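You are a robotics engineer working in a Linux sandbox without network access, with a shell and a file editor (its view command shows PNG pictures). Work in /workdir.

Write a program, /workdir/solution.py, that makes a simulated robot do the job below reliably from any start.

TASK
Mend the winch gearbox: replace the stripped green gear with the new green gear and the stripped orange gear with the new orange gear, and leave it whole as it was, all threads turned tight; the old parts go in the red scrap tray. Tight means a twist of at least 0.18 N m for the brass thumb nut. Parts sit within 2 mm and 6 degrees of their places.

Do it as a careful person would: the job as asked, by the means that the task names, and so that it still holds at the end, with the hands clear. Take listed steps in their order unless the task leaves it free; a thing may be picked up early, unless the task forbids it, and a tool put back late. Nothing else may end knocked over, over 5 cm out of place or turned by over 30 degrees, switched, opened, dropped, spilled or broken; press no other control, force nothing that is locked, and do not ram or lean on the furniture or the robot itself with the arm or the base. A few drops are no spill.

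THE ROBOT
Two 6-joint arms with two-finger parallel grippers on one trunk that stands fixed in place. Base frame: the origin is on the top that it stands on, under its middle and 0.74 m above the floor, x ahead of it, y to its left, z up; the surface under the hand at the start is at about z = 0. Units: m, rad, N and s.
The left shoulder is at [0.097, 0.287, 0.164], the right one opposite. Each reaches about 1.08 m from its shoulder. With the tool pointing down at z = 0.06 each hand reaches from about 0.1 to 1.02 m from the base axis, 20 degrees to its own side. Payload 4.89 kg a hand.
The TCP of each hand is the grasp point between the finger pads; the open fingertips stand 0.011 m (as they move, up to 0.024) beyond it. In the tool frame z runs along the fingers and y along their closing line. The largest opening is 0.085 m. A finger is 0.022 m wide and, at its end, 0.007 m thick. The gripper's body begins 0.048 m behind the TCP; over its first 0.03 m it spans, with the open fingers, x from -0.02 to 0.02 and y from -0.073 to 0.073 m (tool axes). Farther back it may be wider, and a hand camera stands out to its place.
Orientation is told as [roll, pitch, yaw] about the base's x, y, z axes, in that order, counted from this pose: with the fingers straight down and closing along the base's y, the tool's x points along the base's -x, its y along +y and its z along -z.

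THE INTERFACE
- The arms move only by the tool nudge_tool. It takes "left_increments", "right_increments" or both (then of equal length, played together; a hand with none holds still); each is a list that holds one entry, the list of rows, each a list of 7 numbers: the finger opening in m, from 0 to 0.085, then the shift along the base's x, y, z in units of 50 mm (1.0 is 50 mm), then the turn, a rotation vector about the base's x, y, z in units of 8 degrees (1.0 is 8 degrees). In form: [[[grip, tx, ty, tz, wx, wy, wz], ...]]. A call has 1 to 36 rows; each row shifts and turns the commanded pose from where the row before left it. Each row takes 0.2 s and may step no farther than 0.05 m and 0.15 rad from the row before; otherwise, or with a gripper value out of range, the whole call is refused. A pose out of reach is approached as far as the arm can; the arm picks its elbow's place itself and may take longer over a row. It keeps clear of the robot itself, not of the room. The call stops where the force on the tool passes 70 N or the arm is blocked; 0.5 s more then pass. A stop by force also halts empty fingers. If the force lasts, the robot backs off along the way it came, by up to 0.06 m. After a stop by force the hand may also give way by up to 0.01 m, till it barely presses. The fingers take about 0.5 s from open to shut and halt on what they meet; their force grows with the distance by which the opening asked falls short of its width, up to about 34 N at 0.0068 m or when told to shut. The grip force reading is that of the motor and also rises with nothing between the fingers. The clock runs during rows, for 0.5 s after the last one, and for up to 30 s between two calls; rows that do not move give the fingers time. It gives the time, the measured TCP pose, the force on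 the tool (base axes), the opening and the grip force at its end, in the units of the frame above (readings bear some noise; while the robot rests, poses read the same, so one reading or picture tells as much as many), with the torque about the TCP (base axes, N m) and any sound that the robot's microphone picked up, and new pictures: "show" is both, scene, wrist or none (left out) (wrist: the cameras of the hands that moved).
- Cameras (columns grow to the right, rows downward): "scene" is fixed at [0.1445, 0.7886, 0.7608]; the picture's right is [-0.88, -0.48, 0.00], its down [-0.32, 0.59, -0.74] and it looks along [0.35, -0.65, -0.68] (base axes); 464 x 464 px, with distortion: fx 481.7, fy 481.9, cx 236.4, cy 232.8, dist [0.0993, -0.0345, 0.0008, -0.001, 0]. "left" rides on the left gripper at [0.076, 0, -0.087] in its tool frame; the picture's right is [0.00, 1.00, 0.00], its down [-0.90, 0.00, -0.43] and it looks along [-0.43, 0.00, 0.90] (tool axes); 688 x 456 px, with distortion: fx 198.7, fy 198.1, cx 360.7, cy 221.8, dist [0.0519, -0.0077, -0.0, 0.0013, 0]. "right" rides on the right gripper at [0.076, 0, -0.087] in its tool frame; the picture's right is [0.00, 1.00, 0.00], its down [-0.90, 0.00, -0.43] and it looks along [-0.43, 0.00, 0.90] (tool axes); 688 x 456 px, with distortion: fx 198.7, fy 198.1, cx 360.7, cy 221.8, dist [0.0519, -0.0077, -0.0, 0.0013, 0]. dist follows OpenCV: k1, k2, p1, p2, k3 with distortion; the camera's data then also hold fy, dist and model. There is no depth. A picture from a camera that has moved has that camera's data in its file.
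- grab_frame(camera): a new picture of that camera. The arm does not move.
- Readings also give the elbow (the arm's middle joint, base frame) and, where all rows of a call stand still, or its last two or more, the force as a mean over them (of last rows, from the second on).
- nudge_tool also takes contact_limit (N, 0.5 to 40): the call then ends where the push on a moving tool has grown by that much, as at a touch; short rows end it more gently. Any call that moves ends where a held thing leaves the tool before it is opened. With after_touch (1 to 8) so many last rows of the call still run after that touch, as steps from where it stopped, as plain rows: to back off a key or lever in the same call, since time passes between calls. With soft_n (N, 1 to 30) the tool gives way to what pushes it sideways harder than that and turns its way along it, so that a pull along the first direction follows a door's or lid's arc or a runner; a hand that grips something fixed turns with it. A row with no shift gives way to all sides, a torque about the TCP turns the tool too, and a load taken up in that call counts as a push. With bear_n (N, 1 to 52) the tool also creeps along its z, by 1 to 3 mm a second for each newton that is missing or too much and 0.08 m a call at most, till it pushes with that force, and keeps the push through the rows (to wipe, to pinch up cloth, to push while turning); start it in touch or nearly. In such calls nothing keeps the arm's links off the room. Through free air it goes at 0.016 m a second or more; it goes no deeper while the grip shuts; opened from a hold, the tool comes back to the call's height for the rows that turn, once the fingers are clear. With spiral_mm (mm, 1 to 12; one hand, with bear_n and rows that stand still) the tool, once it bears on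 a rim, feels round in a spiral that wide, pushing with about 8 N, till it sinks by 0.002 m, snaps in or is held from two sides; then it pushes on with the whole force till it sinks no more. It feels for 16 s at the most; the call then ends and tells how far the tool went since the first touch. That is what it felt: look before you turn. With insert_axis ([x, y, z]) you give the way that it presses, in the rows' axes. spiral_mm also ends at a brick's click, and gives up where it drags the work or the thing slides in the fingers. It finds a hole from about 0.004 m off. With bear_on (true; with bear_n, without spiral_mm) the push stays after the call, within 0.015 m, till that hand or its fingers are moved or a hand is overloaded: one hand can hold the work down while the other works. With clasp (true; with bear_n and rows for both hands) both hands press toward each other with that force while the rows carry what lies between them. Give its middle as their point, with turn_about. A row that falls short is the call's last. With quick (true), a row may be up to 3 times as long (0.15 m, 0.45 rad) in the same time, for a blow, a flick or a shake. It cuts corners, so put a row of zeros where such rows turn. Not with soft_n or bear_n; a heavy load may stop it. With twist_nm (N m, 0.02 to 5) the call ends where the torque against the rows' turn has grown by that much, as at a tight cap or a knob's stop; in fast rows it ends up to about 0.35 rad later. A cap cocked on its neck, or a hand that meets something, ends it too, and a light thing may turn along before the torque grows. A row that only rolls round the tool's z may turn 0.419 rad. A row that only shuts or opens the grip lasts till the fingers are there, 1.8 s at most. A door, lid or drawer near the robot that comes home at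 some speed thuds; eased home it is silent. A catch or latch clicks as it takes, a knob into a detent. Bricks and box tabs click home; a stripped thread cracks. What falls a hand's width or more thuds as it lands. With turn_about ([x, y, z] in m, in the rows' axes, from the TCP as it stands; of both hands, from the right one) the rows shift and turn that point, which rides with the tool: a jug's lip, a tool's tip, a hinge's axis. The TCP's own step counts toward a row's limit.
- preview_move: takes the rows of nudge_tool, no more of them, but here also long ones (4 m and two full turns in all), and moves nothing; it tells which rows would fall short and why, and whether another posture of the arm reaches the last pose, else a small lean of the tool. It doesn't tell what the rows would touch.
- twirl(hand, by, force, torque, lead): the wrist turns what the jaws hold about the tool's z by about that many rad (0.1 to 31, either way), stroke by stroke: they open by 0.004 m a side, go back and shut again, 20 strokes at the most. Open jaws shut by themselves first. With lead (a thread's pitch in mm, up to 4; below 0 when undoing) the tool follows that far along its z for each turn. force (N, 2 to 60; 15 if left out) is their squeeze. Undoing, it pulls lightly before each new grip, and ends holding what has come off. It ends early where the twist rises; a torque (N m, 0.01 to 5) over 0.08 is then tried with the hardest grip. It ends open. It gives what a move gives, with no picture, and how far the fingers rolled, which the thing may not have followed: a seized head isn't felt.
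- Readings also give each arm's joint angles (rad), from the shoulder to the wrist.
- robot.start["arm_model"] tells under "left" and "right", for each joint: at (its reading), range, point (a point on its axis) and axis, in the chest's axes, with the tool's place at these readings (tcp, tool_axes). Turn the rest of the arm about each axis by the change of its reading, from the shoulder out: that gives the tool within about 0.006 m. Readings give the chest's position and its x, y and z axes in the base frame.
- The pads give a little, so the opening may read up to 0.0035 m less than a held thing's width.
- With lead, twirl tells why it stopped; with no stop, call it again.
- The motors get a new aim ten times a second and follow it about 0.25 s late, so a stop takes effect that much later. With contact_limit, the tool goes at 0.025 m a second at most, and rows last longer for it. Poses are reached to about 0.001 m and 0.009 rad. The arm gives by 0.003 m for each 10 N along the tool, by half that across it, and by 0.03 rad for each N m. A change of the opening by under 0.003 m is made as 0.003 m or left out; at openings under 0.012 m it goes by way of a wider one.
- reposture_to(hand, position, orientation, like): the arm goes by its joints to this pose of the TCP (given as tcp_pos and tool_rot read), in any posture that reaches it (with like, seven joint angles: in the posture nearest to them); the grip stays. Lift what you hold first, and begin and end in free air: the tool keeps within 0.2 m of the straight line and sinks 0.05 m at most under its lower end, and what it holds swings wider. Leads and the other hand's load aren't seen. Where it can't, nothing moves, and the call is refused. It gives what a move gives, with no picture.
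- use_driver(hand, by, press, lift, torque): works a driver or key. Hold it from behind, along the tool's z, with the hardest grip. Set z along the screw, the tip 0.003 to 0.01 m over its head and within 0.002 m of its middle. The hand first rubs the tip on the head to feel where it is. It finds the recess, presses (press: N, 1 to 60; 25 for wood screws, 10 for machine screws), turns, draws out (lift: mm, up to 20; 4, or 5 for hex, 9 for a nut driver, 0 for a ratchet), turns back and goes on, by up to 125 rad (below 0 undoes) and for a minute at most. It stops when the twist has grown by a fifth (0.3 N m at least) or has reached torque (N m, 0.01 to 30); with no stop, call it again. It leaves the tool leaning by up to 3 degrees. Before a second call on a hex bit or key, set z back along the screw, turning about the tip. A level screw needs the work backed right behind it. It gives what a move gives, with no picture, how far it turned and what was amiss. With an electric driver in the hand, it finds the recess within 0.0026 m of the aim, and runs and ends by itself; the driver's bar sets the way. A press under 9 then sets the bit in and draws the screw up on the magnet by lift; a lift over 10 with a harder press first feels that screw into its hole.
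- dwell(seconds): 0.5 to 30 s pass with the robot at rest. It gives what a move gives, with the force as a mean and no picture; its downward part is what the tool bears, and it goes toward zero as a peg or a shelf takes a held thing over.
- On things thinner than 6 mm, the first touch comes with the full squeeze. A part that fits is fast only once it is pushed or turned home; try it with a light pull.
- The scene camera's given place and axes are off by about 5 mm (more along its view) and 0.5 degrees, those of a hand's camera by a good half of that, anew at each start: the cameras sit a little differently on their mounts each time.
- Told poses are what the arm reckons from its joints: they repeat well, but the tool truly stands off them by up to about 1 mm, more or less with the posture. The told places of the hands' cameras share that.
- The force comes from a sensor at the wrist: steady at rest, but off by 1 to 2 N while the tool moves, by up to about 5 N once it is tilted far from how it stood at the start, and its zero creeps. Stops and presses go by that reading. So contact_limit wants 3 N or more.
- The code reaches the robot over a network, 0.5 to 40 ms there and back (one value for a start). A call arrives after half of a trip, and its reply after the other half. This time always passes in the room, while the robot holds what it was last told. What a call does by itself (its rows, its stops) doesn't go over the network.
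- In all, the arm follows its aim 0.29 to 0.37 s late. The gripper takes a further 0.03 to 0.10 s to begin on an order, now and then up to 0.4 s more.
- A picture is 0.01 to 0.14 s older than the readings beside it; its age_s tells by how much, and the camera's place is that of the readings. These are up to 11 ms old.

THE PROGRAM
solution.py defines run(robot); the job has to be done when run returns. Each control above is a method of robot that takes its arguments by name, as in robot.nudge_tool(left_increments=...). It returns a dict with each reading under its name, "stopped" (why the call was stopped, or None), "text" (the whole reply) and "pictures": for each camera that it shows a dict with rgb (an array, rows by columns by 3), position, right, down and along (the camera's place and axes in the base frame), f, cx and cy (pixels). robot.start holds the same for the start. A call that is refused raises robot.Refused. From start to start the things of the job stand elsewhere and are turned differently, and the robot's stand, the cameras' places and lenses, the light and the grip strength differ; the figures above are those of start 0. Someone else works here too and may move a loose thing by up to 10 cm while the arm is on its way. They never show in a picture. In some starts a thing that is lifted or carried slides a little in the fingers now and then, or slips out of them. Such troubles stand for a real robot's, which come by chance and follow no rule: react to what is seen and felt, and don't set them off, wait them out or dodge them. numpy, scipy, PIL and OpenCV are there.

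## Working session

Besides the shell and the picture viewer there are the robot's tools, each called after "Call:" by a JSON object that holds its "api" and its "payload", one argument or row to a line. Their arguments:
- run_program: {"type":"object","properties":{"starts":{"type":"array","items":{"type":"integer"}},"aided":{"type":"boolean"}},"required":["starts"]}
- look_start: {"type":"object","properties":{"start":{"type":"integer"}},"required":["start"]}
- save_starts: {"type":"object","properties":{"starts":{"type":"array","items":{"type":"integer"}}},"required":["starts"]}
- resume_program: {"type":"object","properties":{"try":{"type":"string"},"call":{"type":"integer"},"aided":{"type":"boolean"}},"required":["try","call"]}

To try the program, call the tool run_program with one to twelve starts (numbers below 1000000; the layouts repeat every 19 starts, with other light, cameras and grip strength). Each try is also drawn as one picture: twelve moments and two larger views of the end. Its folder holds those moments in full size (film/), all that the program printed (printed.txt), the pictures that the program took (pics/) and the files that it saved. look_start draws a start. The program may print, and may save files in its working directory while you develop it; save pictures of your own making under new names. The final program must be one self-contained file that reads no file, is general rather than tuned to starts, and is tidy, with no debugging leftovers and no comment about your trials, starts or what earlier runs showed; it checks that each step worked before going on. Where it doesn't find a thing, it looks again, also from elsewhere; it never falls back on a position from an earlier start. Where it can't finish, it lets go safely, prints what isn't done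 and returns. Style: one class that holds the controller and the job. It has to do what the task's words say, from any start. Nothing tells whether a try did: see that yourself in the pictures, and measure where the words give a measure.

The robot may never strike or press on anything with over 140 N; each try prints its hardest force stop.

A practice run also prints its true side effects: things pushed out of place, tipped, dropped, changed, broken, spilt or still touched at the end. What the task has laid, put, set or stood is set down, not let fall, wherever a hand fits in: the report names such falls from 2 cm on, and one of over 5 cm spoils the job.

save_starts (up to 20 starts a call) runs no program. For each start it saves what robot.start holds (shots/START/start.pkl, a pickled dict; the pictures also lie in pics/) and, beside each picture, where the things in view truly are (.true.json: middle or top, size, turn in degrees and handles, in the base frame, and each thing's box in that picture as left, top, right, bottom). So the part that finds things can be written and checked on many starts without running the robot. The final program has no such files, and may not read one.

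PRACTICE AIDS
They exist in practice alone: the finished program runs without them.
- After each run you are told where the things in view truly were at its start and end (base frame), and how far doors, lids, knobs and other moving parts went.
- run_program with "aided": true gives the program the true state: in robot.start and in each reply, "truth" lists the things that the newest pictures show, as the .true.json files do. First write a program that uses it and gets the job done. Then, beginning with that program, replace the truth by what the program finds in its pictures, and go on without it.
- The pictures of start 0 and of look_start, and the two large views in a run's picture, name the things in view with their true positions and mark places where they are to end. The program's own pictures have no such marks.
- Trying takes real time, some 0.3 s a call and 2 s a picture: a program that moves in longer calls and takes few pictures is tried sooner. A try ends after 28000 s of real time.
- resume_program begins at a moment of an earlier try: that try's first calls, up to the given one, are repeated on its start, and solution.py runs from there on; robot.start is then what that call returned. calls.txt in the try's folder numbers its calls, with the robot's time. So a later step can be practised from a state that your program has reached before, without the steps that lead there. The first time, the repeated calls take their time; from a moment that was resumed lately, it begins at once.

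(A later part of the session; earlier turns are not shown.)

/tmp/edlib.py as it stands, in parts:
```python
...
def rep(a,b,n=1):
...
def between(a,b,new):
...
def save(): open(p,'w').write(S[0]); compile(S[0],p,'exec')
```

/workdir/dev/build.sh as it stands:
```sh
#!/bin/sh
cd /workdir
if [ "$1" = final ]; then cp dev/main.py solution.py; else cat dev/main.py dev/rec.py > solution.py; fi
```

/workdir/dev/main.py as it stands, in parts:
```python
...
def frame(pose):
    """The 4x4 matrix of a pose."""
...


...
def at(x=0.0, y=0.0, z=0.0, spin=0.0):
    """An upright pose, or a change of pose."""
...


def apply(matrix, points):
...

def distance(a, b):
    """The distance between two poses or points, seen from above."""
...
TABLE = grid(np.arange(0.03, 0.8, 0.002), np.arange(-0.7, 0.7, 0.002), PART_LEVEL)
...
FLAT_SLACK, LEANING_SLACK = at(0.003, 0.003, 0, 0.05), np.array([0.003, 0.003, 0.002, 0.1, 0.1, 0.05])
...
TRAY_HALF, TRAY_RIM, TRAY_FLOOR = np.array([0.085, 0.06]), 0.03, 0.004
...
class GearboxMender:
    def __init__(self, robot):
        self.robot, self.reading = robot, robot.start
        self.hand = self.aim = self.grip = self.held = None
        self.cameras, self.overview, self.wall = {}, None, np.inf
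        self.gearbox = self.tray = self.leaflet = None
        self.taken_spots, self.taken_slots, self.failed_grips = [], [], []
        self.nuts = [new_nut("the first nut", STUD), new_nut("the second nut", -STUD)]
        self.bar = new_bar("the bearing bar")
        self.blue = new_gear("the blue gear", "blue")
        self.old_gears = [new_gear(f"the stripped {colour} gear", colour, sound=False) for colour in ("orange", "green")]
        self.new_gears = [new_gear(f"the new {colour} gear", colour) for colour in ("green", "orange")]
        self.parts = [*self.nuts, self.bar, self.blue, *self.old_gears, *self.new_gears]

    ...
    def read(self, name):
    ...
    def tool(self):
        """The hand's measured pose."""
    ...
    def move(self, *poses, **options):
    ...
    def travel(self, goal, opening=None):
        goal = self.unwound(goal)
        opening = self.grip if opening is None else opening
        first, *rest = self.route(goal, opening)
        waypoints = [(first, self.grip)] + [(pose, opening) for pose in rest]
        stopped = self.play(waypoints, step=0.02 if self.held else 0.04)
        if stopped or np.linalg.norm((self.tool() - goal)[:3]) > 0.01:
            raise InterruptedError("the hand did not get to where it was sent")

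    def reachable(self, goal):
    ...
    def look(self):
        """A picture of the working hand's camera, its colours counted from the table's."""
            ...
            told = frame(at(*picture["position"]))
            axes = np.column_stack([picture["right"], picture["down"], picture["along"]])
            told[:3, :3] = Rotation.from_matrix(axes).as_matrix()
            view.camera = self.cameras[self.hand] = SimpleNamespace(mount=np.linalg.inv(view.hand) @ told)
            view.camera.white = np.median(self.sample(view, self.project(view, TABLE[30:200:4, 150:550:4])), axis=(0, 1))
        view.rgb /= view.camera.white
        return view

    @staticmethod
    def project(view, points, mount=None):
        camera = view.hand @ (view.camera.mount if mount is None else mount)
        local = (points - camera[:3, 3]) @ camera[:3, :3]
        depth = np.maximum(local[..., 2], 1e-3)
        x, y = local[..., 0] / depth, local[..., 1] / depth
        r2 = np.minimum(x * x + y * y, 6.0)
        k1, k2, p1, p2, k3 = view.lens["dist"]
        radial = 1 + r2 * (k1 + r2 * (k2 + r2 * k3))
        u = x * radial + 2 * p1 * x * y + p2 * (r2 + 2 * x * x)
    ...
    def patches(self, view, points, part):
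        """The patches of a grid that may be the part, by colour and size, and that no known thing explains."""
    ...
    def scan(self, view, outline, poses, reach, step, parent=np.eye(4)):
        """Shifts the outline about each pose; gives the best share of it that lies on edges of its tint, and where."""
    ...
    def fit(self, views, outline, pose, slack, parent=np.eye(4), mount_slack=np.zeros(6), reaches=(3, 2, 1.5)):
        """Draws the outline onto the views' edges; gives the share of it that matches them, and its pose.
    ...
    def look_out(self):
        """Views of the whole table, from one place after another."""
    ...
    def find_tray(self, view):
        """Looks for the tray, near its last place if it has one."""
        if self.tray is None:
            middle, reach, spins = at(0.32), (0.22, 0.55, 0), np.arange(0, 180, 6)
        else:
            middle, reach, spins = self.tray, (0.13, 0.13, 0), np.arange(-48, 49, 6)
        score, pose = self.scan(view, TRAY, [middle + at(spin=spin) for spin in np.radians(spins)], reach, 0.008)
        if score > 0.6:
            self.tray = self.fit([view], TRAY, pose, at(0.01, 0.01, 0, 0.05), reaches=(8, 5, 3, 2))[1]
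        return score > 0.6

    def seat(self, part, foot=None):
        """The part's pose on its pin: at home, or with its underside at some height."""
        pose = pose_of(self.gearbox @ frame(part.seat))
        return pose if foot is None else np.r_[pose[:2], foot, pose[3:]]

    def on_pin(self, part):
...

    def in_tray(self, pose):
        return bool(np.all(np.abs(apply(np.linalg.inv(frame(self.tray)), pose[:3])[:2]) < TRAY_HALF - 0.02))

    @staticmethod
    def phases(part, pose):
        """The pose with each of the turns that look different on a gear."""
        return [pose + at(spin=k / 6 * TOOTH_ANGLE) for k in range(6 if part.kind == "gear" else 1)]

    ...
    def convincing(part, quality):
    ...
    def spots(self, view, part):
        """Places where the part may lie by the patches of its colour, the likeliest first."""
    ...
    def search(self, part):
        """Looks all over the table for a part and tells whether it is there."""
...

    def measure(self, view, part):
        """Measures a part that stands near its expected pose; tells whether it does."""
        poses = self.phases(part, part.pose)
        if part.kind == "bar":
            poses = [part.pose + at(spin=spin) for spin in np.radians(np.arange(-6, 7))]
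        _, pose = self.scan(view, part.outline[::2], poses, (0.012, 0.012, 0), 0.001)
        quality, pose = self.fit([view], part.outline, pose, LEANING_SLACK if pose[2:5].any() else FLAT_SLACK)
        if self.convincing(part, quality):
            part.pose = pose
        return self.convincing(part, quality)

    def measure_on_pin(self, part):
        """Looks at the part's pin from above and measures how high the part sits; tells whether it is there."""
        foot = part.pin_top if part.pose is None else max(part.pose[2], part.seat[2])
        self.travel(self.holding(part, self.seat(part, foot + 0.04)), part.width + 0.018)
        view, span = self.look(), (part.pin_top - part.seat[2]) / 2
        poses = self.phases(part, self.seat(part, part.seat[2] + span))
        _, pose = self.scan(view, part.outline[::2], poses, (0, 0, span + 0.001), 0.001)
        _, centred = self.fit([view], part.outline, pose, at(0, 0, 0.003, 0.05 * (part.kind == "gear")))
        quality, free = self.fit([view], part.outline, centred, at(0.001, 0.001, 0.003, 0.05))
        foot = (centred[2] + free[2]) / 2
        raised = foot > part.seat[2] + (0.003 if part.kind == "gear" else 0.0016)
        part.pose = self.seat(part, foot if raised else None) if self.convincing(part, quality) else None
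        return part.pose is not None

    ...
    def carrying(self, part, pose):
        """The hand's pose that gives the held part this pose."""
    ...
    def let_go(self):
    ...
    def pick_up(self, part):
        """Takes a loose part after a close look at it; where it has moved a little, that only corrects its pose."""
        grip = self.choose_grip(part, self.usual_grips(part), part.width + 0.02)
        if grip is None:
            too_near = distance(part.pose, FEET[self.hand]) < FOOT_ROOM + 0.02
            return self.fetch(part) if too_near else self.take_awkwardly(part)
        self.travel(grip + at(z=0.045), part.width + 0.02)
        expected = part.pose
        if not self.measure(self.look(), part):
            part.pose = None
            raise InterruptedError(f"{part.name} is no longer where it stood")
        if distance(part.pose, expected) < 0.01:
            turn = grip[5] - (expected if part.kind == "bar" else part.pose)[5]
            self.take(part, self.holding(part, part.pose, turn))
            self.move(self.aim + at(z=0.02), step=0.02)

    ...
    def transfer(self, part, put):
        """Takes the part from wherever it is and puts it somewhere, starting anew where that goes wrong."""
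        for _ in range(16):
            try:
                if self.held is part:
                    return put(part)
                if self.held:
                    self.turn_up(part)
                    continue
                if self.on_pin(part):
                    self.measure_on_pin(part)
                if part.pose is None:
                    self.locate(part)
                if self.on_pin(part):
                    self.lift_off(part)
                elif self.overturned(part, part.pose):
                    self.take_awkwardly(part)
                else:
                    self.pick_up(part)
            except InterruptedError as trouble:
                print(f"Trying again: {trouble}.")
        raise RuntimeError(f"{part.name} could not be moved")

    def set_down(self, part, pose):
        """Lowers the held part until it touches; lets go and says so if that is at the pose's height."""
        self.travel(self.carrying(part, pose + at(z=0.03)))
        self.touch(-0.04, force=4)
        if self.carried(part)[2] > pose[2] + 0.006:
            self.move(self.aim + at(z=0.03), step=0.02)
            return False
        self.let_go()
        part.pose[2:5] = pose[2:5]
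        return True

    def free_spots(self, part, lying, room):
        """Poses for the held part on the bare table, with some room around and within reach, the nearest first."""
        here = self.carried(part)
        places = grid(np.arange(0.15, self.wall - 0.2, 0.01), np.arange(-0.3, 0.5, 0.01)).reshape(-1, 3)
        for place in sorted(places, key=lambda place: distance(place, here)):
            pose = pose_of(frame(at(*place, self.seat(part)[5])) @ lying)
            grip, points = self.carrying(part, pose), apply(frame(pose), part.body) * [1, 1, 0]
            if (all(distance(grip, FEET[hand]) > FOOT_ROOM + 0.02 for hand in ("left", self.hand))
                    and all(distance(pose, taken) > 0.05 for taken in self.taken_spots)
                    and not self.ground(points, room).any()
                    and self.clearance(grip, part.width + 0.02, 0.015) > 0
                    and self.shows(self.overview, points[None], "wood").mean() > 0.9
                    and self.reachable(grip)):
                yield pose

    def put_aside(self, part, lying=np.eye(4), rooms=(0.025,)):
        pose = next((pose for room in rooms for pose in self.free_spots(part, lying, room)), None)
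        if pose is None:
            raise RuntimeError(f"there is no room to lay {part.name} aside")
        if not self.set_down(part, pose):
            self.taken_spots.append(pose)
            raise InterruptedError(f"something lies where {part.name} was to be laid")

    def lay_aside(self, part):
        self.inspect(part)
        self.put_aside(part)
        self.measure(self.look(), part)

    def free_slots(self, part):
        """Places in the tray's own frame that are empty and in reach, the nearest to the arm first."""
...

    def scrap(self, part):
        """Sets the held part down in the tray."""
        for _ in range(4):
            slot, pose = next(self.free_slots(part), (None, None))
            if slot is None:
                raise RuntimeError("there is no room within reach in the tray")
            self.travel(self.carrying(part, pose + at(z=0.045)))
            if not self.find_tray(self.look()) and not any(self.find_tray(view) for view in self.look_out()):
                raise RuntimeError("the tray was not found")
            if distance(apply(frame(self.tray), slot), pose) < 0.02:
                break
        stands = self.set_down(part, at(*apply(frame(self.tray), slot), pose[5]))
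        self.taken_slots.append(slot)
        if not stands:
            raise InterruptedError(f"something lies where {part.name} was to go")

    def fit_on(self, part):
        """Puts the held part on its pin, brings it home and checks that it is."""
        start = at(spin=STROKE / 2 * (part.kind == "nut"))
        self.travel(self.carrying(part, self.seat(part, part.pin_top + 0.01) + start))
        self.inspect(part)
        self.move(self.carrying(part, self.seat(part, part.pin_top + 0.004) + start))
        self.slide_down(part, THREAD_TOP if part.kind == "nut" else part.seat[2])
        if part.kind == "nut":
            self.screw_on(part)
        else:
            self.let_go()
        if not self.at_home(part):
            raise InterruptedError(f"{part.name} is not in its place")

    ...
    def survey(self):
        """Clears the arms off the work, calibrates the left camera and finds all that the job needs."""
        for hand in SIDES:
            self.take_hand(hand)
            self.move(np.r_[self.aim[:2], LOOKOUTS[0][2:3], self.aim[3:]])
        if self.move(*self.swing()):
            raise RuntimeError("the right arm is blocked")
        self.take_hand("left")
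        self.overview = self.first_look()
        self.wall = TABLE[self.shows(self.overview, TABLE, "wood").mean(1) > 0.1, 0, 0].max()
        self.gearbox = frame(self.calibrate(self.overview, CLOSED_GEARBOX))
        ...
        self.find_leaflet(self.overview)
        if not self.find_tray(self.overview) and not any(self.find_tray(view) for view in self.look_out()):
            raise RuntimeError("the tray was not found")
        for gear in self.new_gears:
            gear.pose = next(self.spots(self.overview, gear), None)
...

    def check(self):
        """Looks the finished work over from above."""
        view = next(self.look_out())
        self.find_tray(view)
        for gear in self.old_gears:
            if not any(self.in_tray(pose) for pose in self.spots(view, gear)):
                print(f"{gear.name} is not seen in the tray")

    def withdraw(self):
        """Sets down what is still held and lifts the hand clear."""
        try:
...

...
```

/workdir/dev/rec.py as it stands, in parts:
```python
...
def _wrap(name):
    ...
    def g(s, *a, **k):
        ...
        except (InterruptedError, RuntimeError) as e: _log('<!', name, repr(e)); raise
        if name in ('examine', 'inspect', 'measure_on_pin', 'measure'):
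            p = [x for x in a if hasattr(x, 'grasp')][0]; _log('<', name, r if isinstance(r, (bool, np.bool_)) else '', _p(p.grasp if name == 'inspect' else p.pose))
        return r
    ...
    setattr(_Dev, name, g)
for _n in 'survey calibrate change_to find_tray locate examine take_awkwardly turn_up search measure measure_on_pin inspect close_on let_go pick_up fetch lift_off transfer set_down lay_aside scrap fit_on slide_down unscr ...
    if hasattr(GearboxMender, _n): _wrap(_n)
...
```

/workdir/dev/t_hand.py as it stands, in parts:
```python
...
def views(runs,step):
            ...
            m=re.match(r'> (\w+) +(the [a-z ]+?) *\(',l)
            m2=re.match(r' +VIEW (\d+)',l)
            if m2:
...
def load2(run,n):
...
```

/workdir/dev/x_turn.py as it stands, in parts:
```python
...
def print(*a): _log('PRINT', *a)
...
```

```bash
cd /workdir; cat dev/t_bar.py; cat /tmp/edlib.py
```

```text
import sys; sys.path.insert(0,'/workdir/dev')
from t_body import *
def bar_cases(runs):
    for run,name,place,ns in cases(runs):
        if 'bar' in name:
            m,vs,p=get(run,name,ns); p.pose=None
            c=[t for v in vs for t in (v.truth or []) if t['name']=='bearing bar']
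            yield run,ns,m,vs,p,place,(c[0] if c else None)
if __name__=='__main__':
    ims=[]; seen=set()
    for run,ns,m,vs,p,place,t in bar_cases(['024']):
        key=(run,str(t))
        if key in seen or t is None or distance(t['centre'],place)>0.06: continue
        seen.add(key)
        for v in vs: im=tile(m,v,p,place,R=0.13,S=220); cv2.putText(im,'%s/%d t%d'%(run[-4:-1],ns[0],t['tilt']),(2,12),0,0.4,(0,255,255)); ims.append(im)
        ims+=[im*0]*(4-len(vs))
    sheet(ims[:48],1770)
p='/workdir/dev/main.py'; S=[open(p).read()]
def rep(a,b,n=1):
    assert S[0].count(a)==n,(S[0].count(a),a)
    S[0]=S[0].replace(a,b)
def between(a,b,new):
    s=S[0]; i=s.index(a); j=s.index(b,i); S[0]=s[:i]+new+s[j:]
def save(): open(p,'w').write(S[0]); compile(S[0],p,'exec')
```

```bash
cd /workdir; cat dev/t_body.py | head -50
```

```text
"""examine offline. usage: t_body.py RUN..."""
import sys,glob,re; sys.path.insert(0,'/workdir/dev')
from t_hand import *
def cases(runs):
    for f in sorted(sum([glob.glob('/workdir/runs/%s*/log.txt'%a) for a in runs],[])):
        run=f.split('/')[-2]+'/'; cur=None; seen=set()
        for l in open(f):
            m=re.match(r'> examine (.*?) \[(\S+) (\S+) (\S+) \| (\S+) (\S+) (\S+)\]',l)
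            if m: cur=(m[1],np.r_[[float(x)/1e3 for x in m.groups()[1:4]],np.radians([float(x) for x in m.groups()[4:]])],[])
            elif cur and 'VIEW' in l: cur[2].append(int(l.split()[1]))
            elif cur and l.startswith('<'):
                if 'examine' in l:
                    key=(cur[0],*np.round(cur[1][:2]/0.01))
                    if key not in seen and cur[2]: seen.add(key); yield run,*cur
                    cur=None
def get(run,name,ns):
    m,v=load2(run,ns[0]); vs=[v]+[load2(run,n)[1] for n in ns[1:]]
    for w in vs: w.camera=v.camera
    return m,vs,[p for p in m.parts if p.name==name][0]
def truth(vs,p,place):
    c=[t for v in vs for t in (v.truth or []) if t['name']==tname(p)]
    if not c: return None
    t=min(c,key=lambda t:distance(t['centre'],place))
    return t if distance(t['centre'],place)<0.04 else None
def tile(m,v,p,place,pose=None,R=0.05,S=150):
    pts=np.r_[place[:2],0.008]+grid(np.linspace(-R,R,S),np.linspace(-R,R,S))
    im=np.clip(m.sample(v,m.project(v,pts))*v.camera.white,0,255).astype(np.uint8)
    mask=m.shows(v,pts,p.colour).astype(np.uint8)
    cv2.drawContours(im,cv2.findContours(mask,cv2.RETR_LIST,cv2.CHAIN_APPROX_NONE)[0],-1,(255,0,255),1)
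    if pose is not None:
        q=(m.shadow(v,apply(frame(pose),p.body))-place[:2]+R)/(2*R)*(S-1)
        cv2.polylines(im,[cv2.convexHull(np.int32(q[:,::-1]*16))],True,(0,255,255),1,cv2.LINE_AA,4)
    return im
if __name__=='__main__':
    ims=[]
    for k,(run,name,place,ns) in enumerate(cases(sys.argv[1:])):
        m,vs,p=get(run,name,ns)
        if p.kind=='bar': continue
        t=truth(vs,p,place); q,pose=m.fit_body(vs,p,place)
        c=None if pose is None else apply(frame(pose),[0,0,p.body[:,2].max()/2])
        print(k,run[4:-1],ns[0],len(ns),name[4:],'q%.2f'%q,'' if pose is None else '%s t%.0f low %.0f'%(np.round(c*1e3),np.degrees(tilt(pose)),apply(frame(pose),p.body)[:,2].min()*1e3),'| true',t and (np.round(np.array(t['centre'])*1e3),t['tilt']))
        if t:
            im=np.hstack([tile(m,v,p,place,pose,0.03 if p.kind=='nut' else 0.05) for v in vs]); cv2.putText(im,str(k),(3,14),0,0.5,(255,255,255),2); ims.append(np.pad(im,((0,4),(0,620-im.shape[1]),(0,0))))
    sheet(ims)
```

```bash
cd /workdir; cat > /tmp/t_check.py <<'E'
import sys,glob,re; sys.path.insert(0,'/workdir/dev')
from t_hand import *
for f in sorted(sum([glob.glob('/workdir/runs/%s*/log.txt'%a) for a in ('017','022','028','029','021')],[])):
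    run=f.split('/')[-2]+'/'; L=open(f).read()
    if '> check' not in L: continue
    n=int(re.search(r'VIEW (\d+)',L[L.index('> check'):])[1])
    m,v=load2(run,n); ft=m.find_tray(v); out=[]
    for g in m.old_gears:
        ps=[p for p in m.patches(v,TABLE,g) if m.in_tray(p.middle)]
        out.append(([round(float(p.share),2) for p in ps], any(m.in_tray(p) for p in m.spots(v,g)), [np.round(apply(np.linalg.inv(frame(m.tray)),p.middle)[:2]*1e3).tolist() for p in ps]))
    print(run,ft,out)
E
OMP_NUM_THREADS=1 python3 /tmp/t_check.py
```

```text
017_start101/ True [([1.01], True, [[41.0, 23.0]]), ([0.65], True, [[-1.0, -23.0]])]
017_start103/ True [([0.92], True, [[42.0, 23.0]]), ([0.64], True, [[-1.0, -22.0]])]
017_start105/ True [([1.03], True, [[40.0, 23.0]]), ([0.7], True, [[-4.0, -18.0]])]
017_start106/ True [([1.05], True, [[41.0, 19.0]]), ([0.69], True, [[-1.0, -26.0]])]
017_start108/ True [([0.78], True, [[42.0, 16.0]]), ([0.67], True, [[-2.0, -25.0]])]
017_start110/ True [([0.97], True, [[41.0, 22.0]]), ([0.71], True, [[-2.0, -22.0]])]
022_start133/ True [([0.79], True, [[40.0, 21.0]]), ([0.64], True, [[-2.0, -19.0]])]
022_start134/ True [([0.79], True, [[41.0, 20.0]]), ([0.63], True, [[-2.0, -22.0]])]
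022_start135/ True [([1.01], True, [[40.0, 23.0]]), ([0.72], True, [[-3.0, -22.0]])]
022_start136/ True [([1.05], True, [[41.0, 20.0]]), ([0.68], True, [[-3.0, -26.0]])]
022_start137/ True [([0.9], True, [[42.0, 22.0]]), ([0.65], True, [[-2.0, -22.0]])]
022_start138/ True [([0.98], True, [[42.0, 23.0]]), ([0.68], True, [[-1.0, -22.0]])]
022_start139/ True [([0.87], True, [[42.0, 21.0]]), ([0.64], True, [[-2.0, -22.0]])]
022_start140/ True [([1.03], True, [[42.0, 23.0]]), ([0.66], True, [[-2.0, -22.0]])]
022_start141/ True [([0.87], True, [[41.0, 22.0]]), ([0.67], True, [[-0.0, -21.0]])]
022_start142/ True [([1.01], True, [[41.0, 23.0]]), ([0.69], True, [[-2.0, -22.0]])]
022_start143/ True [([1.06], True, [[39.0, 23.0]]), ([0.72], True, [[-3.0, -22.0]])]
022_start144/ True [([1.04], True, [[41.0, 22.0]]), ([0.67], True, [[-2.0, -23.0]])]
028_start145/ True [([1.02], True, [[42.0, 23.0]]), ([0.67], True, [[-3.0, -23.0]])]
028_start147/ True [([0.9], True, [[41.0, 21.0]]), ([0.71], True, [[-2.0, -22.0]])]
028_start148/ True [([0.82], True, [[41.0, 21.0]]), ([0.67], True, [[-3.0, -22.0]])]
028_start149/ True [([1.02], True, [[42.0, 23.0]]), ([0.63], True, [[-3.0, -23.0]])]
028_start150/ True [([1.0], True, [[41.0, 22.0]]), ([0.66], True, [[-2.0, -23.0]])]
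028_start151/ True [([0.79], True, [[42.0, 20.0]]), ([0.64], True, [[-2.0, -19.0]])]
028_start152/ True [([0.75], True, [[41.0, 19.0]]), ([0.62], True, [[-2.0, -22.0]])]
028_start153/ True [([0.99], True, [[41.0, 23.0]]), ([0.65], True, [[-2.0, -22.0]])]
028_start154/ True [([0.93], True, [[41.0, 22.0]]), ([0.69], True, [[-4.0, -22.0]])]
028_start155/ True [([0.99], True, [[41.0, 21.0]]), ([0.67], True, [[-3.0, -24.0]])]
028_start159/ True [([1.05], True, [[41.0, 22.0]]), ([0.67], True, [[-1.0, -22.0]])]
029_start146/ True [([0.92], True, [[41.0, 23.0]]), ([0.67], True, [[-1.0, -22.0]])]
```

```bash
cd /workdir; cp dev/main.py dev/main_v4.py; cat > /tmp/e1.py <<'E'
from edlib import *
rep('''        if stopped or np.linalg.norm((self.tool() - goal)[:3]) > 0.01:
            raise''','''        if stopped or np.linalg.norm((self.tool() - goal)[:3]) > 0.01:
            self.move(self.aim + at(z=0.05), step=0.02)
            raise''')
rep('for _ in range(16):','for _ in range(24):')
rep('''        if not self.set_down(part, pose):
            self.taken_spots.append(pose)
            raise InterruptedError(f"something lies where {part.name} was to be laid")
''','''        self.failed_spots.append(pose)
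        self.set_down(part, pose)
        self.failed_spots.pop()
''')
rep('self.taken_spots, self.taken_slots, self.failed_grips','self.taken_slots, self.failed_spots, self.failed_grips')
rep('all(distance(pose, taken) > 0.05 for taken in self.taken_spots)','all(distance(pose, failed) > 0.05 for failed in self.failed_spots)')
rep('''        """Lowers the held part until it touches; lets go and says so if that is at the pose's height."""''',
    '''        """Lowers the held part until it touches, and lets go if that is at the pose's height."""''')
rep('''            self.move(self.aim + at(z=0.03), step=0.02)
            return False
        self.let_go()
        part.pose[2:5] = pose[2:5]
        return True
''','''            self.move(self.aim + at(z=0.03), step=0.02)
            raise InterruptedError(f"something lies where {part.name} was to go")
        self.let_go()
        part.pose[2:5] = pose[2:5]
''')
rep('''        self.put_aside(part)
        self.measure(self.look(), part)
''','''        self.put_aside(part)
        self.confirm(part)
''')
rep('''        expected = part.pose
        if not self.measure(self.look(), part):
            part.pose = None
            raise InterruptedError(f"{part.name} is no longer where it stood")
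''','''        expected = part.pose
        self.confirm(part)
''')
between('    def measure(self, view, part):','    def measure_on_pin(','''    def confirm(self, part):
        """Measures a loose part below the hand, where it is expected to stand."""
        view, poses = self.look(), self.phases(part, part.pose)
        if part.kind == "bar":
            poses = [part.pose + at(spin=spin) for spin in np.radians(np.arange(-6, 7))]
        _, pose = self.scan(view, part.outline[::2], poses, (0.012, 0.012, 0), 0.001)
        quality, part.pose = self.fit([view], part.outline, pose, LEANING_SLACK if pose[2:5].any() else FLAT_SLACK)
        if not self.convincing(part, quality):
            part.pose = None
            raise InterruptedError(f"{part.name} does not stand where it was expected")

''')
between('    def in_tray(self, pose):','    @staticmethod\n    def phases','''    def in_tray(self, pose):
        return np.all(np.abs(apply(np.linalg.inv(frame(self.tray)), pose[:3])[:2]) < TRAY_HALF - 0.02)

    def seen_in_tray(self, gear):
        return any(self.find_tray(view) and any(map(self.in_tray, self.spots(view, gear))) for view in self.look_out())

''')
between('    def scrap(self, part):','    def fit_on(','''    def scrap(self, part):
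        """Sets the held part down in the tray and checks that it lies there."""
        for _ in range(4):
            slot, pose = next(self.free_slots(part), (None, None))
            if slot is None:
                raise RuntimeError("there is no room within reach in the tray")
            self.travel(self.carrying(part, pose + at(z=0.045)))
            self.locate_tray(self.look())
            if distance(apply(frame(self.tray), slot), pose) < 0.02:
                break
        self.taken_slots.append(slot)
        self.set_down(part, at(*apply(frame(self.tray), slot), pose[5]))
        if not self.seen_in_tray(part):
            part.pose = None
            raise InterruptedError(f"{part.name} is not seen in the tray")

''')
rep('''        return score > 0.6

''','''        return score > 0.6

    def locate_tray(self, view):
        if not self.find_tray(view) and not any(map(self.find_tray, self.look_out())):
            raise RuntimeError("the tray was not found")

''')
rep('''        if not self.find_tray(self.overview) and not any(self.find_tray(view) for view in self.look_out()):
            raise RuntimeError("the tray was not found")
''','''        self.locate_tray(self.overview)
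''')
between('    def check(self):','    def withdraw(','''    def check(self):
        """Lifts the hand clear and makes sure that the stripped gears still lie in the tray."""
        for gear in self.old_gears:
            if not self.seen_in_tray(gear):
                raise RuntimeError(f"{gear.name} is no longer in the tray")

''')
save()
E
cd /tmp && python3 e1.py; cd /workdir; awk 'length>125{print FILENAME": "FNR": "length}' dev/main.py; python3 -m pyflakes dev/main.py 2>&1 | head; python3 - <<'E'
import re,collections
s=open('/workdir/dev/main.py').read()
for n in set(re.findall(r'def (\w+)',s))|set(re.findall(r'\b[A-Z][A-Z_]{2,}\b',s)):
    if len(re.findall(r'\b'+n+r'\b',s))<2: print('unused',n)
E
grep -n "self.measure(" dev/main.py
```

```text
dev/main.py: 549: 126
dev/main.py: 931: 129
dev/main.py: 1026: 126
python3.13: No module named pyflakes
unused MORPH_CLOSE
unused BORDER_REPLICATE
unused CC_STAT_AREA
unused __init__
unused CC_STAT_WIDTH
unused CC_STAT_HEIGHT
```

```bash
cd /workdir; sed -i "s/if name in ('examine', 'inspect', 'measure_on_pin', 'measure')/if name in ('examine', 'inspect', 'measure_on_pin', 'confirm')/; s/search measure measure_on_pin/search confirm seen_in_tray measure_on_pin/" dev/rec.py; sed -n '549p;931p;1026p' dev/main.py; dev/build.sh; python3 -c "import ast;ast.parse(open('solution.py').read())"
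```

```text
            return frame([*middles[nearest] + values[:3], *lean, 0]) @ frame([0, 0, 0, *values[3:5], 0]) @ frame(at(z=-0.008))
        lean = min((frame([0, 0, 0, *lean, 0]) for lean in np.linspace(*ends, 31)), key=lambda lean: tilt(pose_of(lean @ grasp)))
            if all(distance(slot, taken) > 0.058 for taken in self.taken_slots) and self.reachable(self.carrying(part, pose)):
```

Call:
{"api": "run_program", "payload": {
  "starts": [170,171,172,173,174,175,176,177,178,179,180,181],
  "aided": true
}}

```text
start 170: the program ran to its end; ended at 890 s after 492 calls; force stops 0; side effects: none; picture: runs/032_start170/film.png
truly, at the start (base frame, m): bearing bar middle [0.33, 0.084, 0.076], turned -90.0 degrees; green gear middle [0.205, 0.039, 0.017], turned -40.0 degrees; orange gear middle [0.4, 0.167, 0.013], turned -173.0 degrees; blue gear middle [0.33, 0.035, 0.057], turned -90.0 degrees; brass thumb nut middle [0.33, 0.174, 0.078], turned -90.0 degrees; brass thumb nut middle [0.33, -0.005, 0.078], turned -90.0 degrees; stripped green gear middle [0.332, 0.108, 0.048], turned -90.0 degrees; stripped orange gear middle [0.332, 0.072, 0.053], turned -90.0 degrees; red scrap tray inside top [0.31, -0.2, 0.004], turned -90.0 degrees; gearbox leaflet middle [0.58, -0.006, 0.133], turned -79.0 degrees; red scrap tray middle [0.31, -0.2, 0.015], turned -90.0 degrees
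truly, at the end (base frame, m): bearing bar middle [0.33, 0.084, 0.076], turned -90.0 degrees; green gear middle [0.33, 0.108, 0.048], turned -46.0 degrees; orange gear middle [0.33, 0.072, 0.053], turned 115.0 degrees; blue gear middle [0.33, 0.036, 0.057], turned -90.0 degrees; brass thumb nut middle [0.33, 0.174, 0.078], turned 119.0 degrees; brass thumb nut middle [0.33, -0.005, 0.078], turned 130.0 degrees; stripped green gear middle [0.335, -0.208, 0.021], turned -90.0 degrees; stripped orange gear middle [0.292, -0.156, 0.017], turned -90.0 degrees; red scrap tray inside top [0.31, -0.2, 0.004], turned -90.0 degrees; gearbox leaflet middle [0.58, -0.006, 0.133], turned -79.0 degrees
The gearbox is mended.
clock 890.3 calls 492

start 171: the program ran to its end; ended at 877 s after 492 calls; force stops 0; side effects: none; picture: runs/032_start171/film.png
truly, at the start (base frame, m): bearing bar middle [0.33, 0.084, 0.076], turned -90.0 degrees; green gear middle [0.217, 0.138, 0.017], turned -49.0 degrees; orange gear middle [0.426, 0.102, 0.013], turned 177.0 degrees; blue gear middle [0.33, 0.035, 0.057], turned -90.0 degrees; brass thumb nut middle [0.33, 0.174, 0.078], turned -90.0 degrees; brass thumb nut middle [0.33, -0.005, 0.078], turned -90.0 degrees; stripped green gear middle [0.332, 0.108, 0.048], turned -90.0 degrees; stripped orange gear middle [0.332, 0.072, 0.053], turned -90.0 degrees; red scrap tray inside top [0.31, -0.2, 0.004], turned -90.0 degrees; gearbox leaflet middle [0.611, 0.098, 0.133], turned -94.0 degrees; red scrap tray middle [0.31, -0.2, 0.015], turned -90.0 degrees
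truly, at the end (base frame, m): bearing bar middle [0.33, 0.084, 0.076], turned -90.0 degrees; green gear middle [0.33, 0.108, 0.048], turned -48.0 degrees; orange gear middle [0.33, 0.071, 0.053], turned 177.0 degrees; blue gear middle [0.33, 0.035, 0.057], turned -75.0 degrees; brass thumb nut middle [0.33, 0.174, 0.078], turned 128.0 degrees; brass thumb nut middle [0.33, -0.005, 0.078], turned 118.0 degrees; stripped green gear middle [0.335, -0.209, 0.021], turned -90.0 degrees; stripped orange gear middle [0.29, -0.157, 0.017], turned -90.0 degrees; red scrap tray inside top [0.31, -0.2, 0.004], turned -90.0 degrees; gearbox leaflet middle [0.611, 0.098, 0.133], turned -94.0 degrees
The gearbox is mended.
clock 877.4 calls 492

start 172: the program ran to its end; ended at 907 s after 520 calls; force stops 0; side effects: none; picture: runs/032_start172/film.png
truly, at the start (base frame, m): bearing bar middle [0.33, 0.034, 0.076], turned -90.0 degrees; green gear middle [0.46, 0.278, 0.017], turned -10.0 degrees; orange gear middle [0.298, 0.226, 0.013], turned -39.0 degrees; blue gear middle [0.33, -0.015, 0.057], turned -90.0 degrees; brass thumb nut middle [0.33, 0.124, 0.078], turned -90.0 degrees; brass thumb nut middle [0.33, -0.055, 0.078], turned -90.0 degrees; stripped green gear middle [0.332, 0.058, 0.048], turned -90.0 degrees; stripped orange gear middle [0.332, 0.022, 0.053], turned -90.0 degrees; red scrap tray inside top [0.31, -0.25, 0.004], turned -90.0 degrees; gearbox leaflet middle [0.575, -0.082, 0.133], turned -105.0 degrees; red scrap tray middle [0.31, -0.25, 0.015], turned -90.0 degrees
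truly, at the end (base frame, m): bearing bar middle [0.33, 0.034, 0.076], turned -90.0 degrees; green gear middle [0.33, 0.058, 0.048], turned -1.0 degrees; orange gear middle [0.33, 0.022, 0.053], turned -46.0 degrees; blue gear middle [0.33, -0.014, 0.057], turned -84.0 degrees; brass thumb nut middle [0.33, 0.124, 0.078], turned 127.0 degrees; brass thumb nut middle [0.33, -0.055, 0.078], turned 130.0 degrees; stripped green gear middle [0.335, -0.259, 0.021], turned -90.0 degrees; stripped orange gear middle [0.29, -0.207, 0.017], turned -90.0 degrees; red scrap tray inside top [0.31, -0.25, 0.004], turned -90.0 degrees; gearbox leaflet middle [0.575, -0.082, 0.133], turned -105.0 degrees
Trying again: the new green gear does not stand where it was expected.
The gearbox is mended.
clock 907.1 calls 520

start 173: the program ran to its end; ended at 847 s after 494 calls; force stops 0; side effects: none; picture: runs/032_start173/film.png
truly, at the start (base frame, m): bearing bar middle [0.28, -0.066, 0.076], turned -90.0 degrees; orange gear middle [0.309, 0.168, 0.013], turned -45.0 degrees; blue gear middle [0.28, -0.115, 0.057], turned -90.0 degrees; brass thumb nut middle [0.28, 0.024, 0.078], turned -90.0 degrees; brass thumb nut middle [0.28, -0.155, 0.078], turned -90.0 degrees; stripped green gear middle [0.282, -0.042, 0.048], turned -90.0 degrees; stripped orange gear middle [0.282, -0.078, 0.053], turned -90.0 degrees; red scrap tray inside top [0.26, -0.35, 0.004], turned -90.0 degrees; gearbox leaflet middle [0.542, -0.155, 0.133], turned -99.0 degrees; red scrap tray middle [0.26, -0.35, 0.015], turned -90.0 degrees
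truly, at the end (base frame, m): bearing bar middle [0.28, -0.066, 0.076], turned -90.0 degrees; green gear middle [0.28, -0.041, 0.048], turned -103.0 degrees; orange gear middle [0.28, -0.078, 0.053], turned -39.0 degrees; blue gear middle [0.28, -0.115, 0.057], turned -88.0 degrees; brass thumb nut middle [0.28, 0.024, 0.078], turned 128.0 degrees; brass thumb nut middle [0.28, -0.155, 0.078], turned 128.0 degrees; stripped green gear middle [0.285, -0.358, 0.021], turned -90.0 degrees; stripped orange gear middle [0.241, -0.306, 0.017], turned -90.0 degrees; red scrap tray inside top [0.26, -0.35, 0.004], turned -90.0 degrees; gearbox leaflet middle [0.542, -0.155, 0.133], turned -99.0 degrees
The gearbox is mended.
clock 847.4 calls 494

start 174: the program ran to its end; ended at 974 s after 534 calls; force stops 0; side effects: none; picture: runs/032_start174/film.png
truly, at the start (base frame, m): bearing bar middle [0.28, -0.066, 0.076], turned -90.0 degrees; green gear middle [0.125, 0.026, 0.017], turned 101.0 degrees; orange gear middle [0.145, 0.278, 0.013], turned 69.0 degrees; blue gear middle [0.28, -0.115, 0.057], turned -90.0 degrees; brass thumb nut middle [0.28, 0.024, 0.078], turned -90.0 degrees; brass thumb nut middle [0.28, -0.155, 0.078], turned -90.0 degrees; stripped green gear middle [0.282, -0.042, 0.048], turned -90.0 degrees; stripped orange gear middle [0.282, -0.078, 0.053], turned -90.0 degrees; red scrap tray inside top [0.26, -0.35, 0.004], turned -90.0 degrees; gearbox leaflet middle [0.456, -0.085, 0.133], turned -91.0 degrees
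truly, at the end (base frame, m): bearing bar middle [0.281, -0.065, 0.076], turned -90.0 degrees; green gear middle [0.28, -0.042, 0.048], turned -178.0 degrees; orange gear middle [0.28, -0.078, 0.053], turned -154.0 degrees; blue gear middle [0.28, -0.115, 0.057], turned -90.0 degrees; brass thumb nut middle [0.28, 0.024, 0.078], turned 118.0 degrees; brass thumb nut middle [0.28, -0.155, 0.078], turned 123.0 degrees; stripped green gear middle [0.286, -0.359, 0.021], turned -90.0 degrees; stripped orange gear middle [0.241, -0.306, 0.017], turned -90.0 degrees; red scrap tray inside top [0.26, -0.35, 0.004], turned -90.0 degrees; gearbox leaflet middle [0.456, -0.085, 0.133], turned -91.0 degrees
The gearbox is mended.
clock 973.7 calls 534

start 175: the program ran to its end; ended at 942 s after 502 calls; force stops 0; side effects: none; picture: runs/032_start175/film.png
truly, at the start (base frame, m): bearing bar middle [0.28, 0.034, 0.076], turned -90.0 degrees; green gear middle [0.116, 0.068, 0.017], turned -127.0 degrees; orange gear middle [0.369, 0.349, 0.013], turned -59.0 degrees; blue gear middle [0.28, -0.015, 0.057], turned -90.0 degrees; brass thumb nut middle [0.28, 0.124, 0.078], turned -90.0 degrees; brass thumb nut middle [0.28, -0.055, 0.078], turned -90.0 degrees; stripped green gear middle [0.282, 0.058, 0.048], turned -90.0 degrees; stripped orange gear middle [0.282, 0.022, 0.053], turned -90.0 degrees; red scrap tray inside top [0.26, -0.25, 0.004], turned -90.0 degrees; gearbox leaflet middle [0.479, 0.025, 0.133], turned -78.0 degrees
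truly, at the end (base frame, m): bearing bar middle [0.279, 0.034, 0.076], turned -90.0 degrees; green gear middle [0.28, 0.059, 0.048], turned -59.0 degrees; orange gear middle [0.28, 0.021, 0.053], turned -57.0 degrees; blue gear middle [0.28, -0.015, 0.057], turned -90.0 degrees; brass thumb nut middle [0.28, 0.124, 0.078], turned 121.0 degrees; brass thumb nut middle [0.28, -0.055, 0.078], turned 121.0 degrees; stripped green gear middle [0.285, -0.25, 0.021], turned -90.0 degrees; stripped orange gear middle [0.241, -0.207, 0.017], turned -91.0 degrees; red scrap tray inside top [0.26, -0.25, 0.004], turned -90.0 degrees; gearbox leaflet middle [0.479, 0.025, 0.133], turned -78.0 degrees
The gearbox is mended.
clock 942.4 calls 502

start 176: the program ran to its end; ended at 968 s after 550 calls; force stops 0; side effects: none; picture: runs/032_start176/film.png
truly, at the start (base frame, m): bearing bar middle [0.33, -0.016, 0.076], turned -90.0 degrees; green gear middle [0.443, 0.024, 0.017], turned 53.0 degrees; orange gear middle [0.374, 0.192, 0.013], turned 92.0 degrees; blue gear middle [0.33, -0.065, 0.057], turned -90.0 degrees; brass thumb nut middle [0.33, 0.074, 0.078], turned -90.0 degrees; brass thumb nut middle [0.33, -0.105, 0.078], turned -90.0 degrees; stripped green gear middle [0.332, 0.008, 0.048], turned -90.0 degrees; stripped orange gear middle [0.332, -0.028, 0.053], turned -90.0 degrees; red scrap tray inside top [0.31, -0.3, 0.004], turned -90.0 degrees; gearbox leaflet middle [0.603, 0.027, 0.133], turned -87.0 degrees; red scrap tray middle [0.31, -0.3, 0.015], turned -90.0 degrees
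truly, at the end (base frame, m): bearing bar middle [0.33, -0.016, 0.076], turned -90.0 degrees; green gear middle [0.33, 0.008, 0.048], turned 47.0 degrees; orange gear middle [0.33, -0.028, 0.053], turned 93.0 degrees; blue gear middle [0.33, -0.065, 0.057], turned -90.0 degrees; brass thumb nut middle [0.33, 0.074, 0.078], turned 131.0 degrees; brass thumb nut middle [0.33, -0.105, 0.078], turned 121.0 degrees; stripped green gear middle [0.334, -0.3, 0.021], turned -90.0 degrees; stripped orange gear middle [0.291, -0.256, 0.017], turned -90.0 degrees; red scrap tray inside top [0.31, -0.3, 0.004], turned -90.0 degrees; gearbox leaflet middle [0.603, 0.027, 0.133], turned -87.0 degrees
Trying again: the bearing bar slipped out of the fingers.
Trying again: the first nut slipped out of the fingers.
The gearbox is mended.
clock 968.4 calls 550

start 177: the program ran to its end; ended at 1018 s after 562 calls; force stops 0; side effects: none; picture: runs/032_start177/film.png
truly, at the start (base frame, m): bearing bar middle [0.33, 0.034, 0.076], turned -90.0 degrees; green gear middle [0.223, 0.291, 0.017], turned -71.0 degrees; orange gear middle [0.367, 0.198, 0.013], turned 150.0 degrees; blue gear middle [0.33, -0.015, 0.057], turned -90.0 degrees; brass thumb nut middle [0.33, 0.124, 0.078], turned -90.0 degrees; brass thumb nut middle [0.33, -0.055, 0.078], turned -90.0 degrees; stripped green gear middle [0.332, 0.058, 0.048], turned -90.0 degrees; stripped orange gear middle [0.332, 0.022, 0.053], turned -90.0 degrees; red scrap tray inside top [0.31, -0.25, 0.004], turned -90.0 degrees; gearbox leaflet middle [0.586, -0.004, 0.133], turned -86.0 degrees; red scrap tray middle [0.31, -0.25, 0.015], turned -90.0 degrees
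truly, at the end (base frame, m): bearing bar middle [0.33, 0.034, 0.076], turned -90.0 degrees; green gear middle [0.33, 0.058, 0.048], turned -72.0 degrees; orange gear middle [0.33, 0.022, 0.053], turned 153.0 degrees; blue gear middle [0.33, -0.015, 0.057], turned -90.0 degrees; brass thumb nut middle [0.33, 0.124, 0.078], turned 120.0 degrees; brass thumb nut middle [0.33, -0.055, 0.078], turned 124.0 degrees; stripped green gear middle [0.334, -0.26, 0.021], turned -90.0 degrees; stripped orange gear middle [0.291, -0.207, 0.017], turned -90.0 degrees; red scrap tray inside top [0.31, -0.25, 0.004], turned -90.0 degrees; gearbox leaflet middle [0.586, -0.004, 0.133], turned -86.0 degrees
Trying again: the new orange gear does not stand where it was expected.
The gearbox is mended.
clock 1018.2 calls 562

start 178: the program ran to its end; ended at 895 s after 490 calls; force stops 0; side effects: none; picture: runs/032_start178/film.png
truly, at the start (base frame, m): bearing bar middle [0.28, 0.034, 0.076], turned -90.0 degrees; green gear middle [0.294, 0.224, 0.017], turned 175.0 degrees; orange gear middle [0.486, 0.289, 0.013], turned 23.0 degrees; blue gear middle [0.28, -0.015, 0.057], turned -90.0 degrees; brass thumb nut middle [0.28, 0.124, 0.078], turned -90.0 degrees; brass thumb nut middle [0.28, -0.055, 0.078], turned -90.0 degrees; stripped green gear middle [0.282, 0.058, 0.048], turned -90.0 degrees; stripped orange gear middle [0.282, 0.022, 0.053], turned -90.0 degrees; red scrap tray inside top [0.26, -0.25, 0.004], turned -90.0 degrees; gearbox leaflet middle [0.51, -0.038, 0.133], turned -86.0 degrees
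truly, at the end (base frame, m): bearing bar middle [0.28, 0.034, 0.076], turned -90.0 degrees; green gear middle [0.28, 0.058, 0.048], turned -179.0 degrees; orange gear middle [0.28, 0.022, 0.053], turned 27.0 degrees; blue gear middle [0.28, -0.015, 0.057], turned -45.0 degrees; brass thumb nut middle [0.28, 0.124, 0.078], turned 116.0 degrees; brass thumb nut middle [0.28, -0.055, 0.078], turned 127.0 degrees; stripped green gear middle [0.285, -0.25, 0.021], turned -90.0 degrees; stripped orange gear middle [0.241, -0.207, 0.017], turned -90.0 degrees; red scrap tray inside top [0.26, -0.25, 0.004], turned -90.0 degrees; gearbox leaflet middle [0.51, -0.038, 0.133], turned -86.0 degrees
The gearbox is mended.
clock 895.0 calls 490

start 179: the program ran to its end; ended at 967 s after 513 calls; force stops 0; side effects: none; picture: runs/032_start179/film.png
truly, at the start (base frame, m): bearing bar middle [0.33, 0.084, 0.076], turned -90.0 degrees; green gear middle [0.431, 0.147, 0.017], turned 80.0 degrees; orange gear middle [0.157, 0.048, 0.013], turned 43.0 degrees; blue gear middle [0.33, 0.035, 0.057], turned -90.0 degrees; brass thumb nut middle [0.33, 0.174, 0.078], turned -90.0 degrees; brass thumb nut middle [0.33, -0.005, 0.078], turned -90.0 degrees; stripped green gear middle [0.332, 0.108, 0.048], turned -90.0 degrees; stripped orange gear middle [0.332, 0.072, 0.053], turned -90.0 degrees; red scrap tray inside top [0.31, -0.2, 0.004], turned -90.0 degrees; gearbox leaflet middle [0.596, 0.187, 0.133], turned -93.0 degrees; red scrap tray middle [0.31, -0.2, 0.015], turned -90.0 degrees
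truly, at the end (base frame, m): bearing bar middle [0.33, 0.084, 0.076], turned -90.0 degrees; green gear middle [0.33, 0.108, 0.048], turned 90.0 degrees; orange gear middle [0.33, 0.072, 0.053], turned 44.0 degrees; blue gear middle [0.33, 0.036, 0.057], turned -83.0 degrees; brass thumb nut middle [0.33, 0.174, 0.078], turned 112.0 degrees; brass thumb nut middle [0.33, -0.005, 0.078], turned 113.0 degrees; stripped green gear middle [0.335, -0.21, 0.021], turned -90.0 degrees; stripped orange gear middle [0.291, -0.156, 0.017], turned -90.0 degrees; red scrap tray inside top [0.31, -0.2, 0.004], turned -90.0 degrees
The gearbox is mended.
clock 966.6 calls 513

start 180: the program ran to its end; ended at 875 s after 500 calls; force stops 0; side effects: none; picture: runs/032_start180/film.png
truly, at the start (base frame, m): bearing bar middle [0.28, -0.065, 0.076], turned -90.0 degrees; green gear middle [0.365, -0.115, 0.017], turned 47.0 degrees; orange gear middle [0.332, 0.192, 0.013], turned -130.0 degrees; blue gear middle [0.28, -0.114, 0.057], turned -90.0 degrees; brass thumb nut middle [0.28, 0.024, 0.078], turned -90.0 degrees; brass thumb nut middle [0.28, -0.155, 0.078], turned -90.0 degrees; stripped green gear middle [0.282, -0.042, 0.048], turned -90.0 degrees; stripped orange gear middle [0.282, -0.078, 0.053], turned -90.0 degrees; red scrap tray inside top [0.26, -0.35, 0.004], turned -90.0 degrees; gearbox leaflet middle [0.556, -0.009, 0.133], turned -88.0 degrees; red scrap tray middle [0.26, -0.35, 0.015], turned -90.0 degrees
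truly, at the end (base frame, m): bearing bar middle [0.28, -0.066, 0.076], turned -90.0 degrees; green gear middle [0.28, -0.041, 0.048], turned 48.0 degrees; orange gear middle [0.28, -0.078, 0.053], turned -131.0 degrees; blue gear middle [0.28, -0.114, 0.057], turned -42.0 degrees; brass thumb nut middle [0.28, 0.024, 0.078], turned 120.0 degrees; brass thumb nut middle [0.28, -0.155, 0.078], turned 124.0 degrees; stripped green gear middle [0.285, -0.358, 0.021], turned -90.0 degrees; stripped orange gear middle [0.241, -0.306, 0.017], turned -90.0 degrees; red scrap tray inside top [0.26, -0.35, 0.004], turned -90.0 degrees; gearbox leaflet middle [0.556, -0.009, 0.133], turned -88.0 degrees
The gearbox is mended.
clock 874.7 calls 500

start 181: the program ran to its end; ended at 884 s after 491 calls; force stops 0; side effects: none; picture: runs/032_start181/film.png
truly, at the start (base frame, m): bearing bar middle [0.28, -0.115, 0.076], turned -90.0 degrees; green gear middle [0.135, -0.065, 0.017], turned 67.0 degrees; orange gear middle [0.377, -0.145, 0.013], turned 45.0 degrees; blue gear middle [0.28, -0.164, 0.057], turned -90.0 degrees; brass thumb nut middle [0.28, -0.026, 0.078], turned -90.0 degrees; brass thumb nut middle [0.28, -0.205, 0.078], turned -90.0 degrees; stripped green gear middle [0.282, -0.092, 0.048], turned -90.0 degrees; stripped orange gear middle [0.282, -0.128, 0.053], turned -90.0 degrees; red scrap tray inside top [0.26, -0.4, 0.004], turned -90.0 degrees; gearbox leaflet middle [0.561, -0.133, 0.133], turned -91.0 degrees; maze wall middle [0.432, -0.791, 0.018], turned -90.0 degrees; maze wall middle [0.386, -0.791, 0.018], turned -90.0 degrees; maze wall middle [0.34, -0.791, 0.018], turned -90.0 degrees; red scrap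 tray middle [0.26, -0.4, 0.015], turned -90.0 degrees; maze wall middle [0.294, -0.791, 0.018], turned -90.0 degrees
truly, at the end (base frame, m): bearing bar middle [0.28, -0.116, 0.076], turned -90.0 degrees; green gear middle [0.28, -0.091, 0.048], turned 137.0 degrees; orange gear middle [0.28, -0.128, 0.053], turned 54.0 degrees; blue gear middle [0.28, -0.165, 0.057], turned -90.0 degrees; brass thumb nut middle [0.28, -0.026, 0.078], turned 114.0 degrees; brass thumb nut middle [0.28, -0.205, 0.078], turned 120.0 degrees; stripped green gear middle [0.285, -0.4, 0.021], turned -90.0 degrees; stripped orange gear middle [0.24, -0.357, 0.017], turned -90.0 degrees; red scrap tray inside top [0.26, -0.4, 0.004], turned -90.0 degrees; gearbox leaflet middle [0.561, -0.133, 0.133], turned -91.0 degrees
The gearbox is mended.
clock 884.4 calls 491
```

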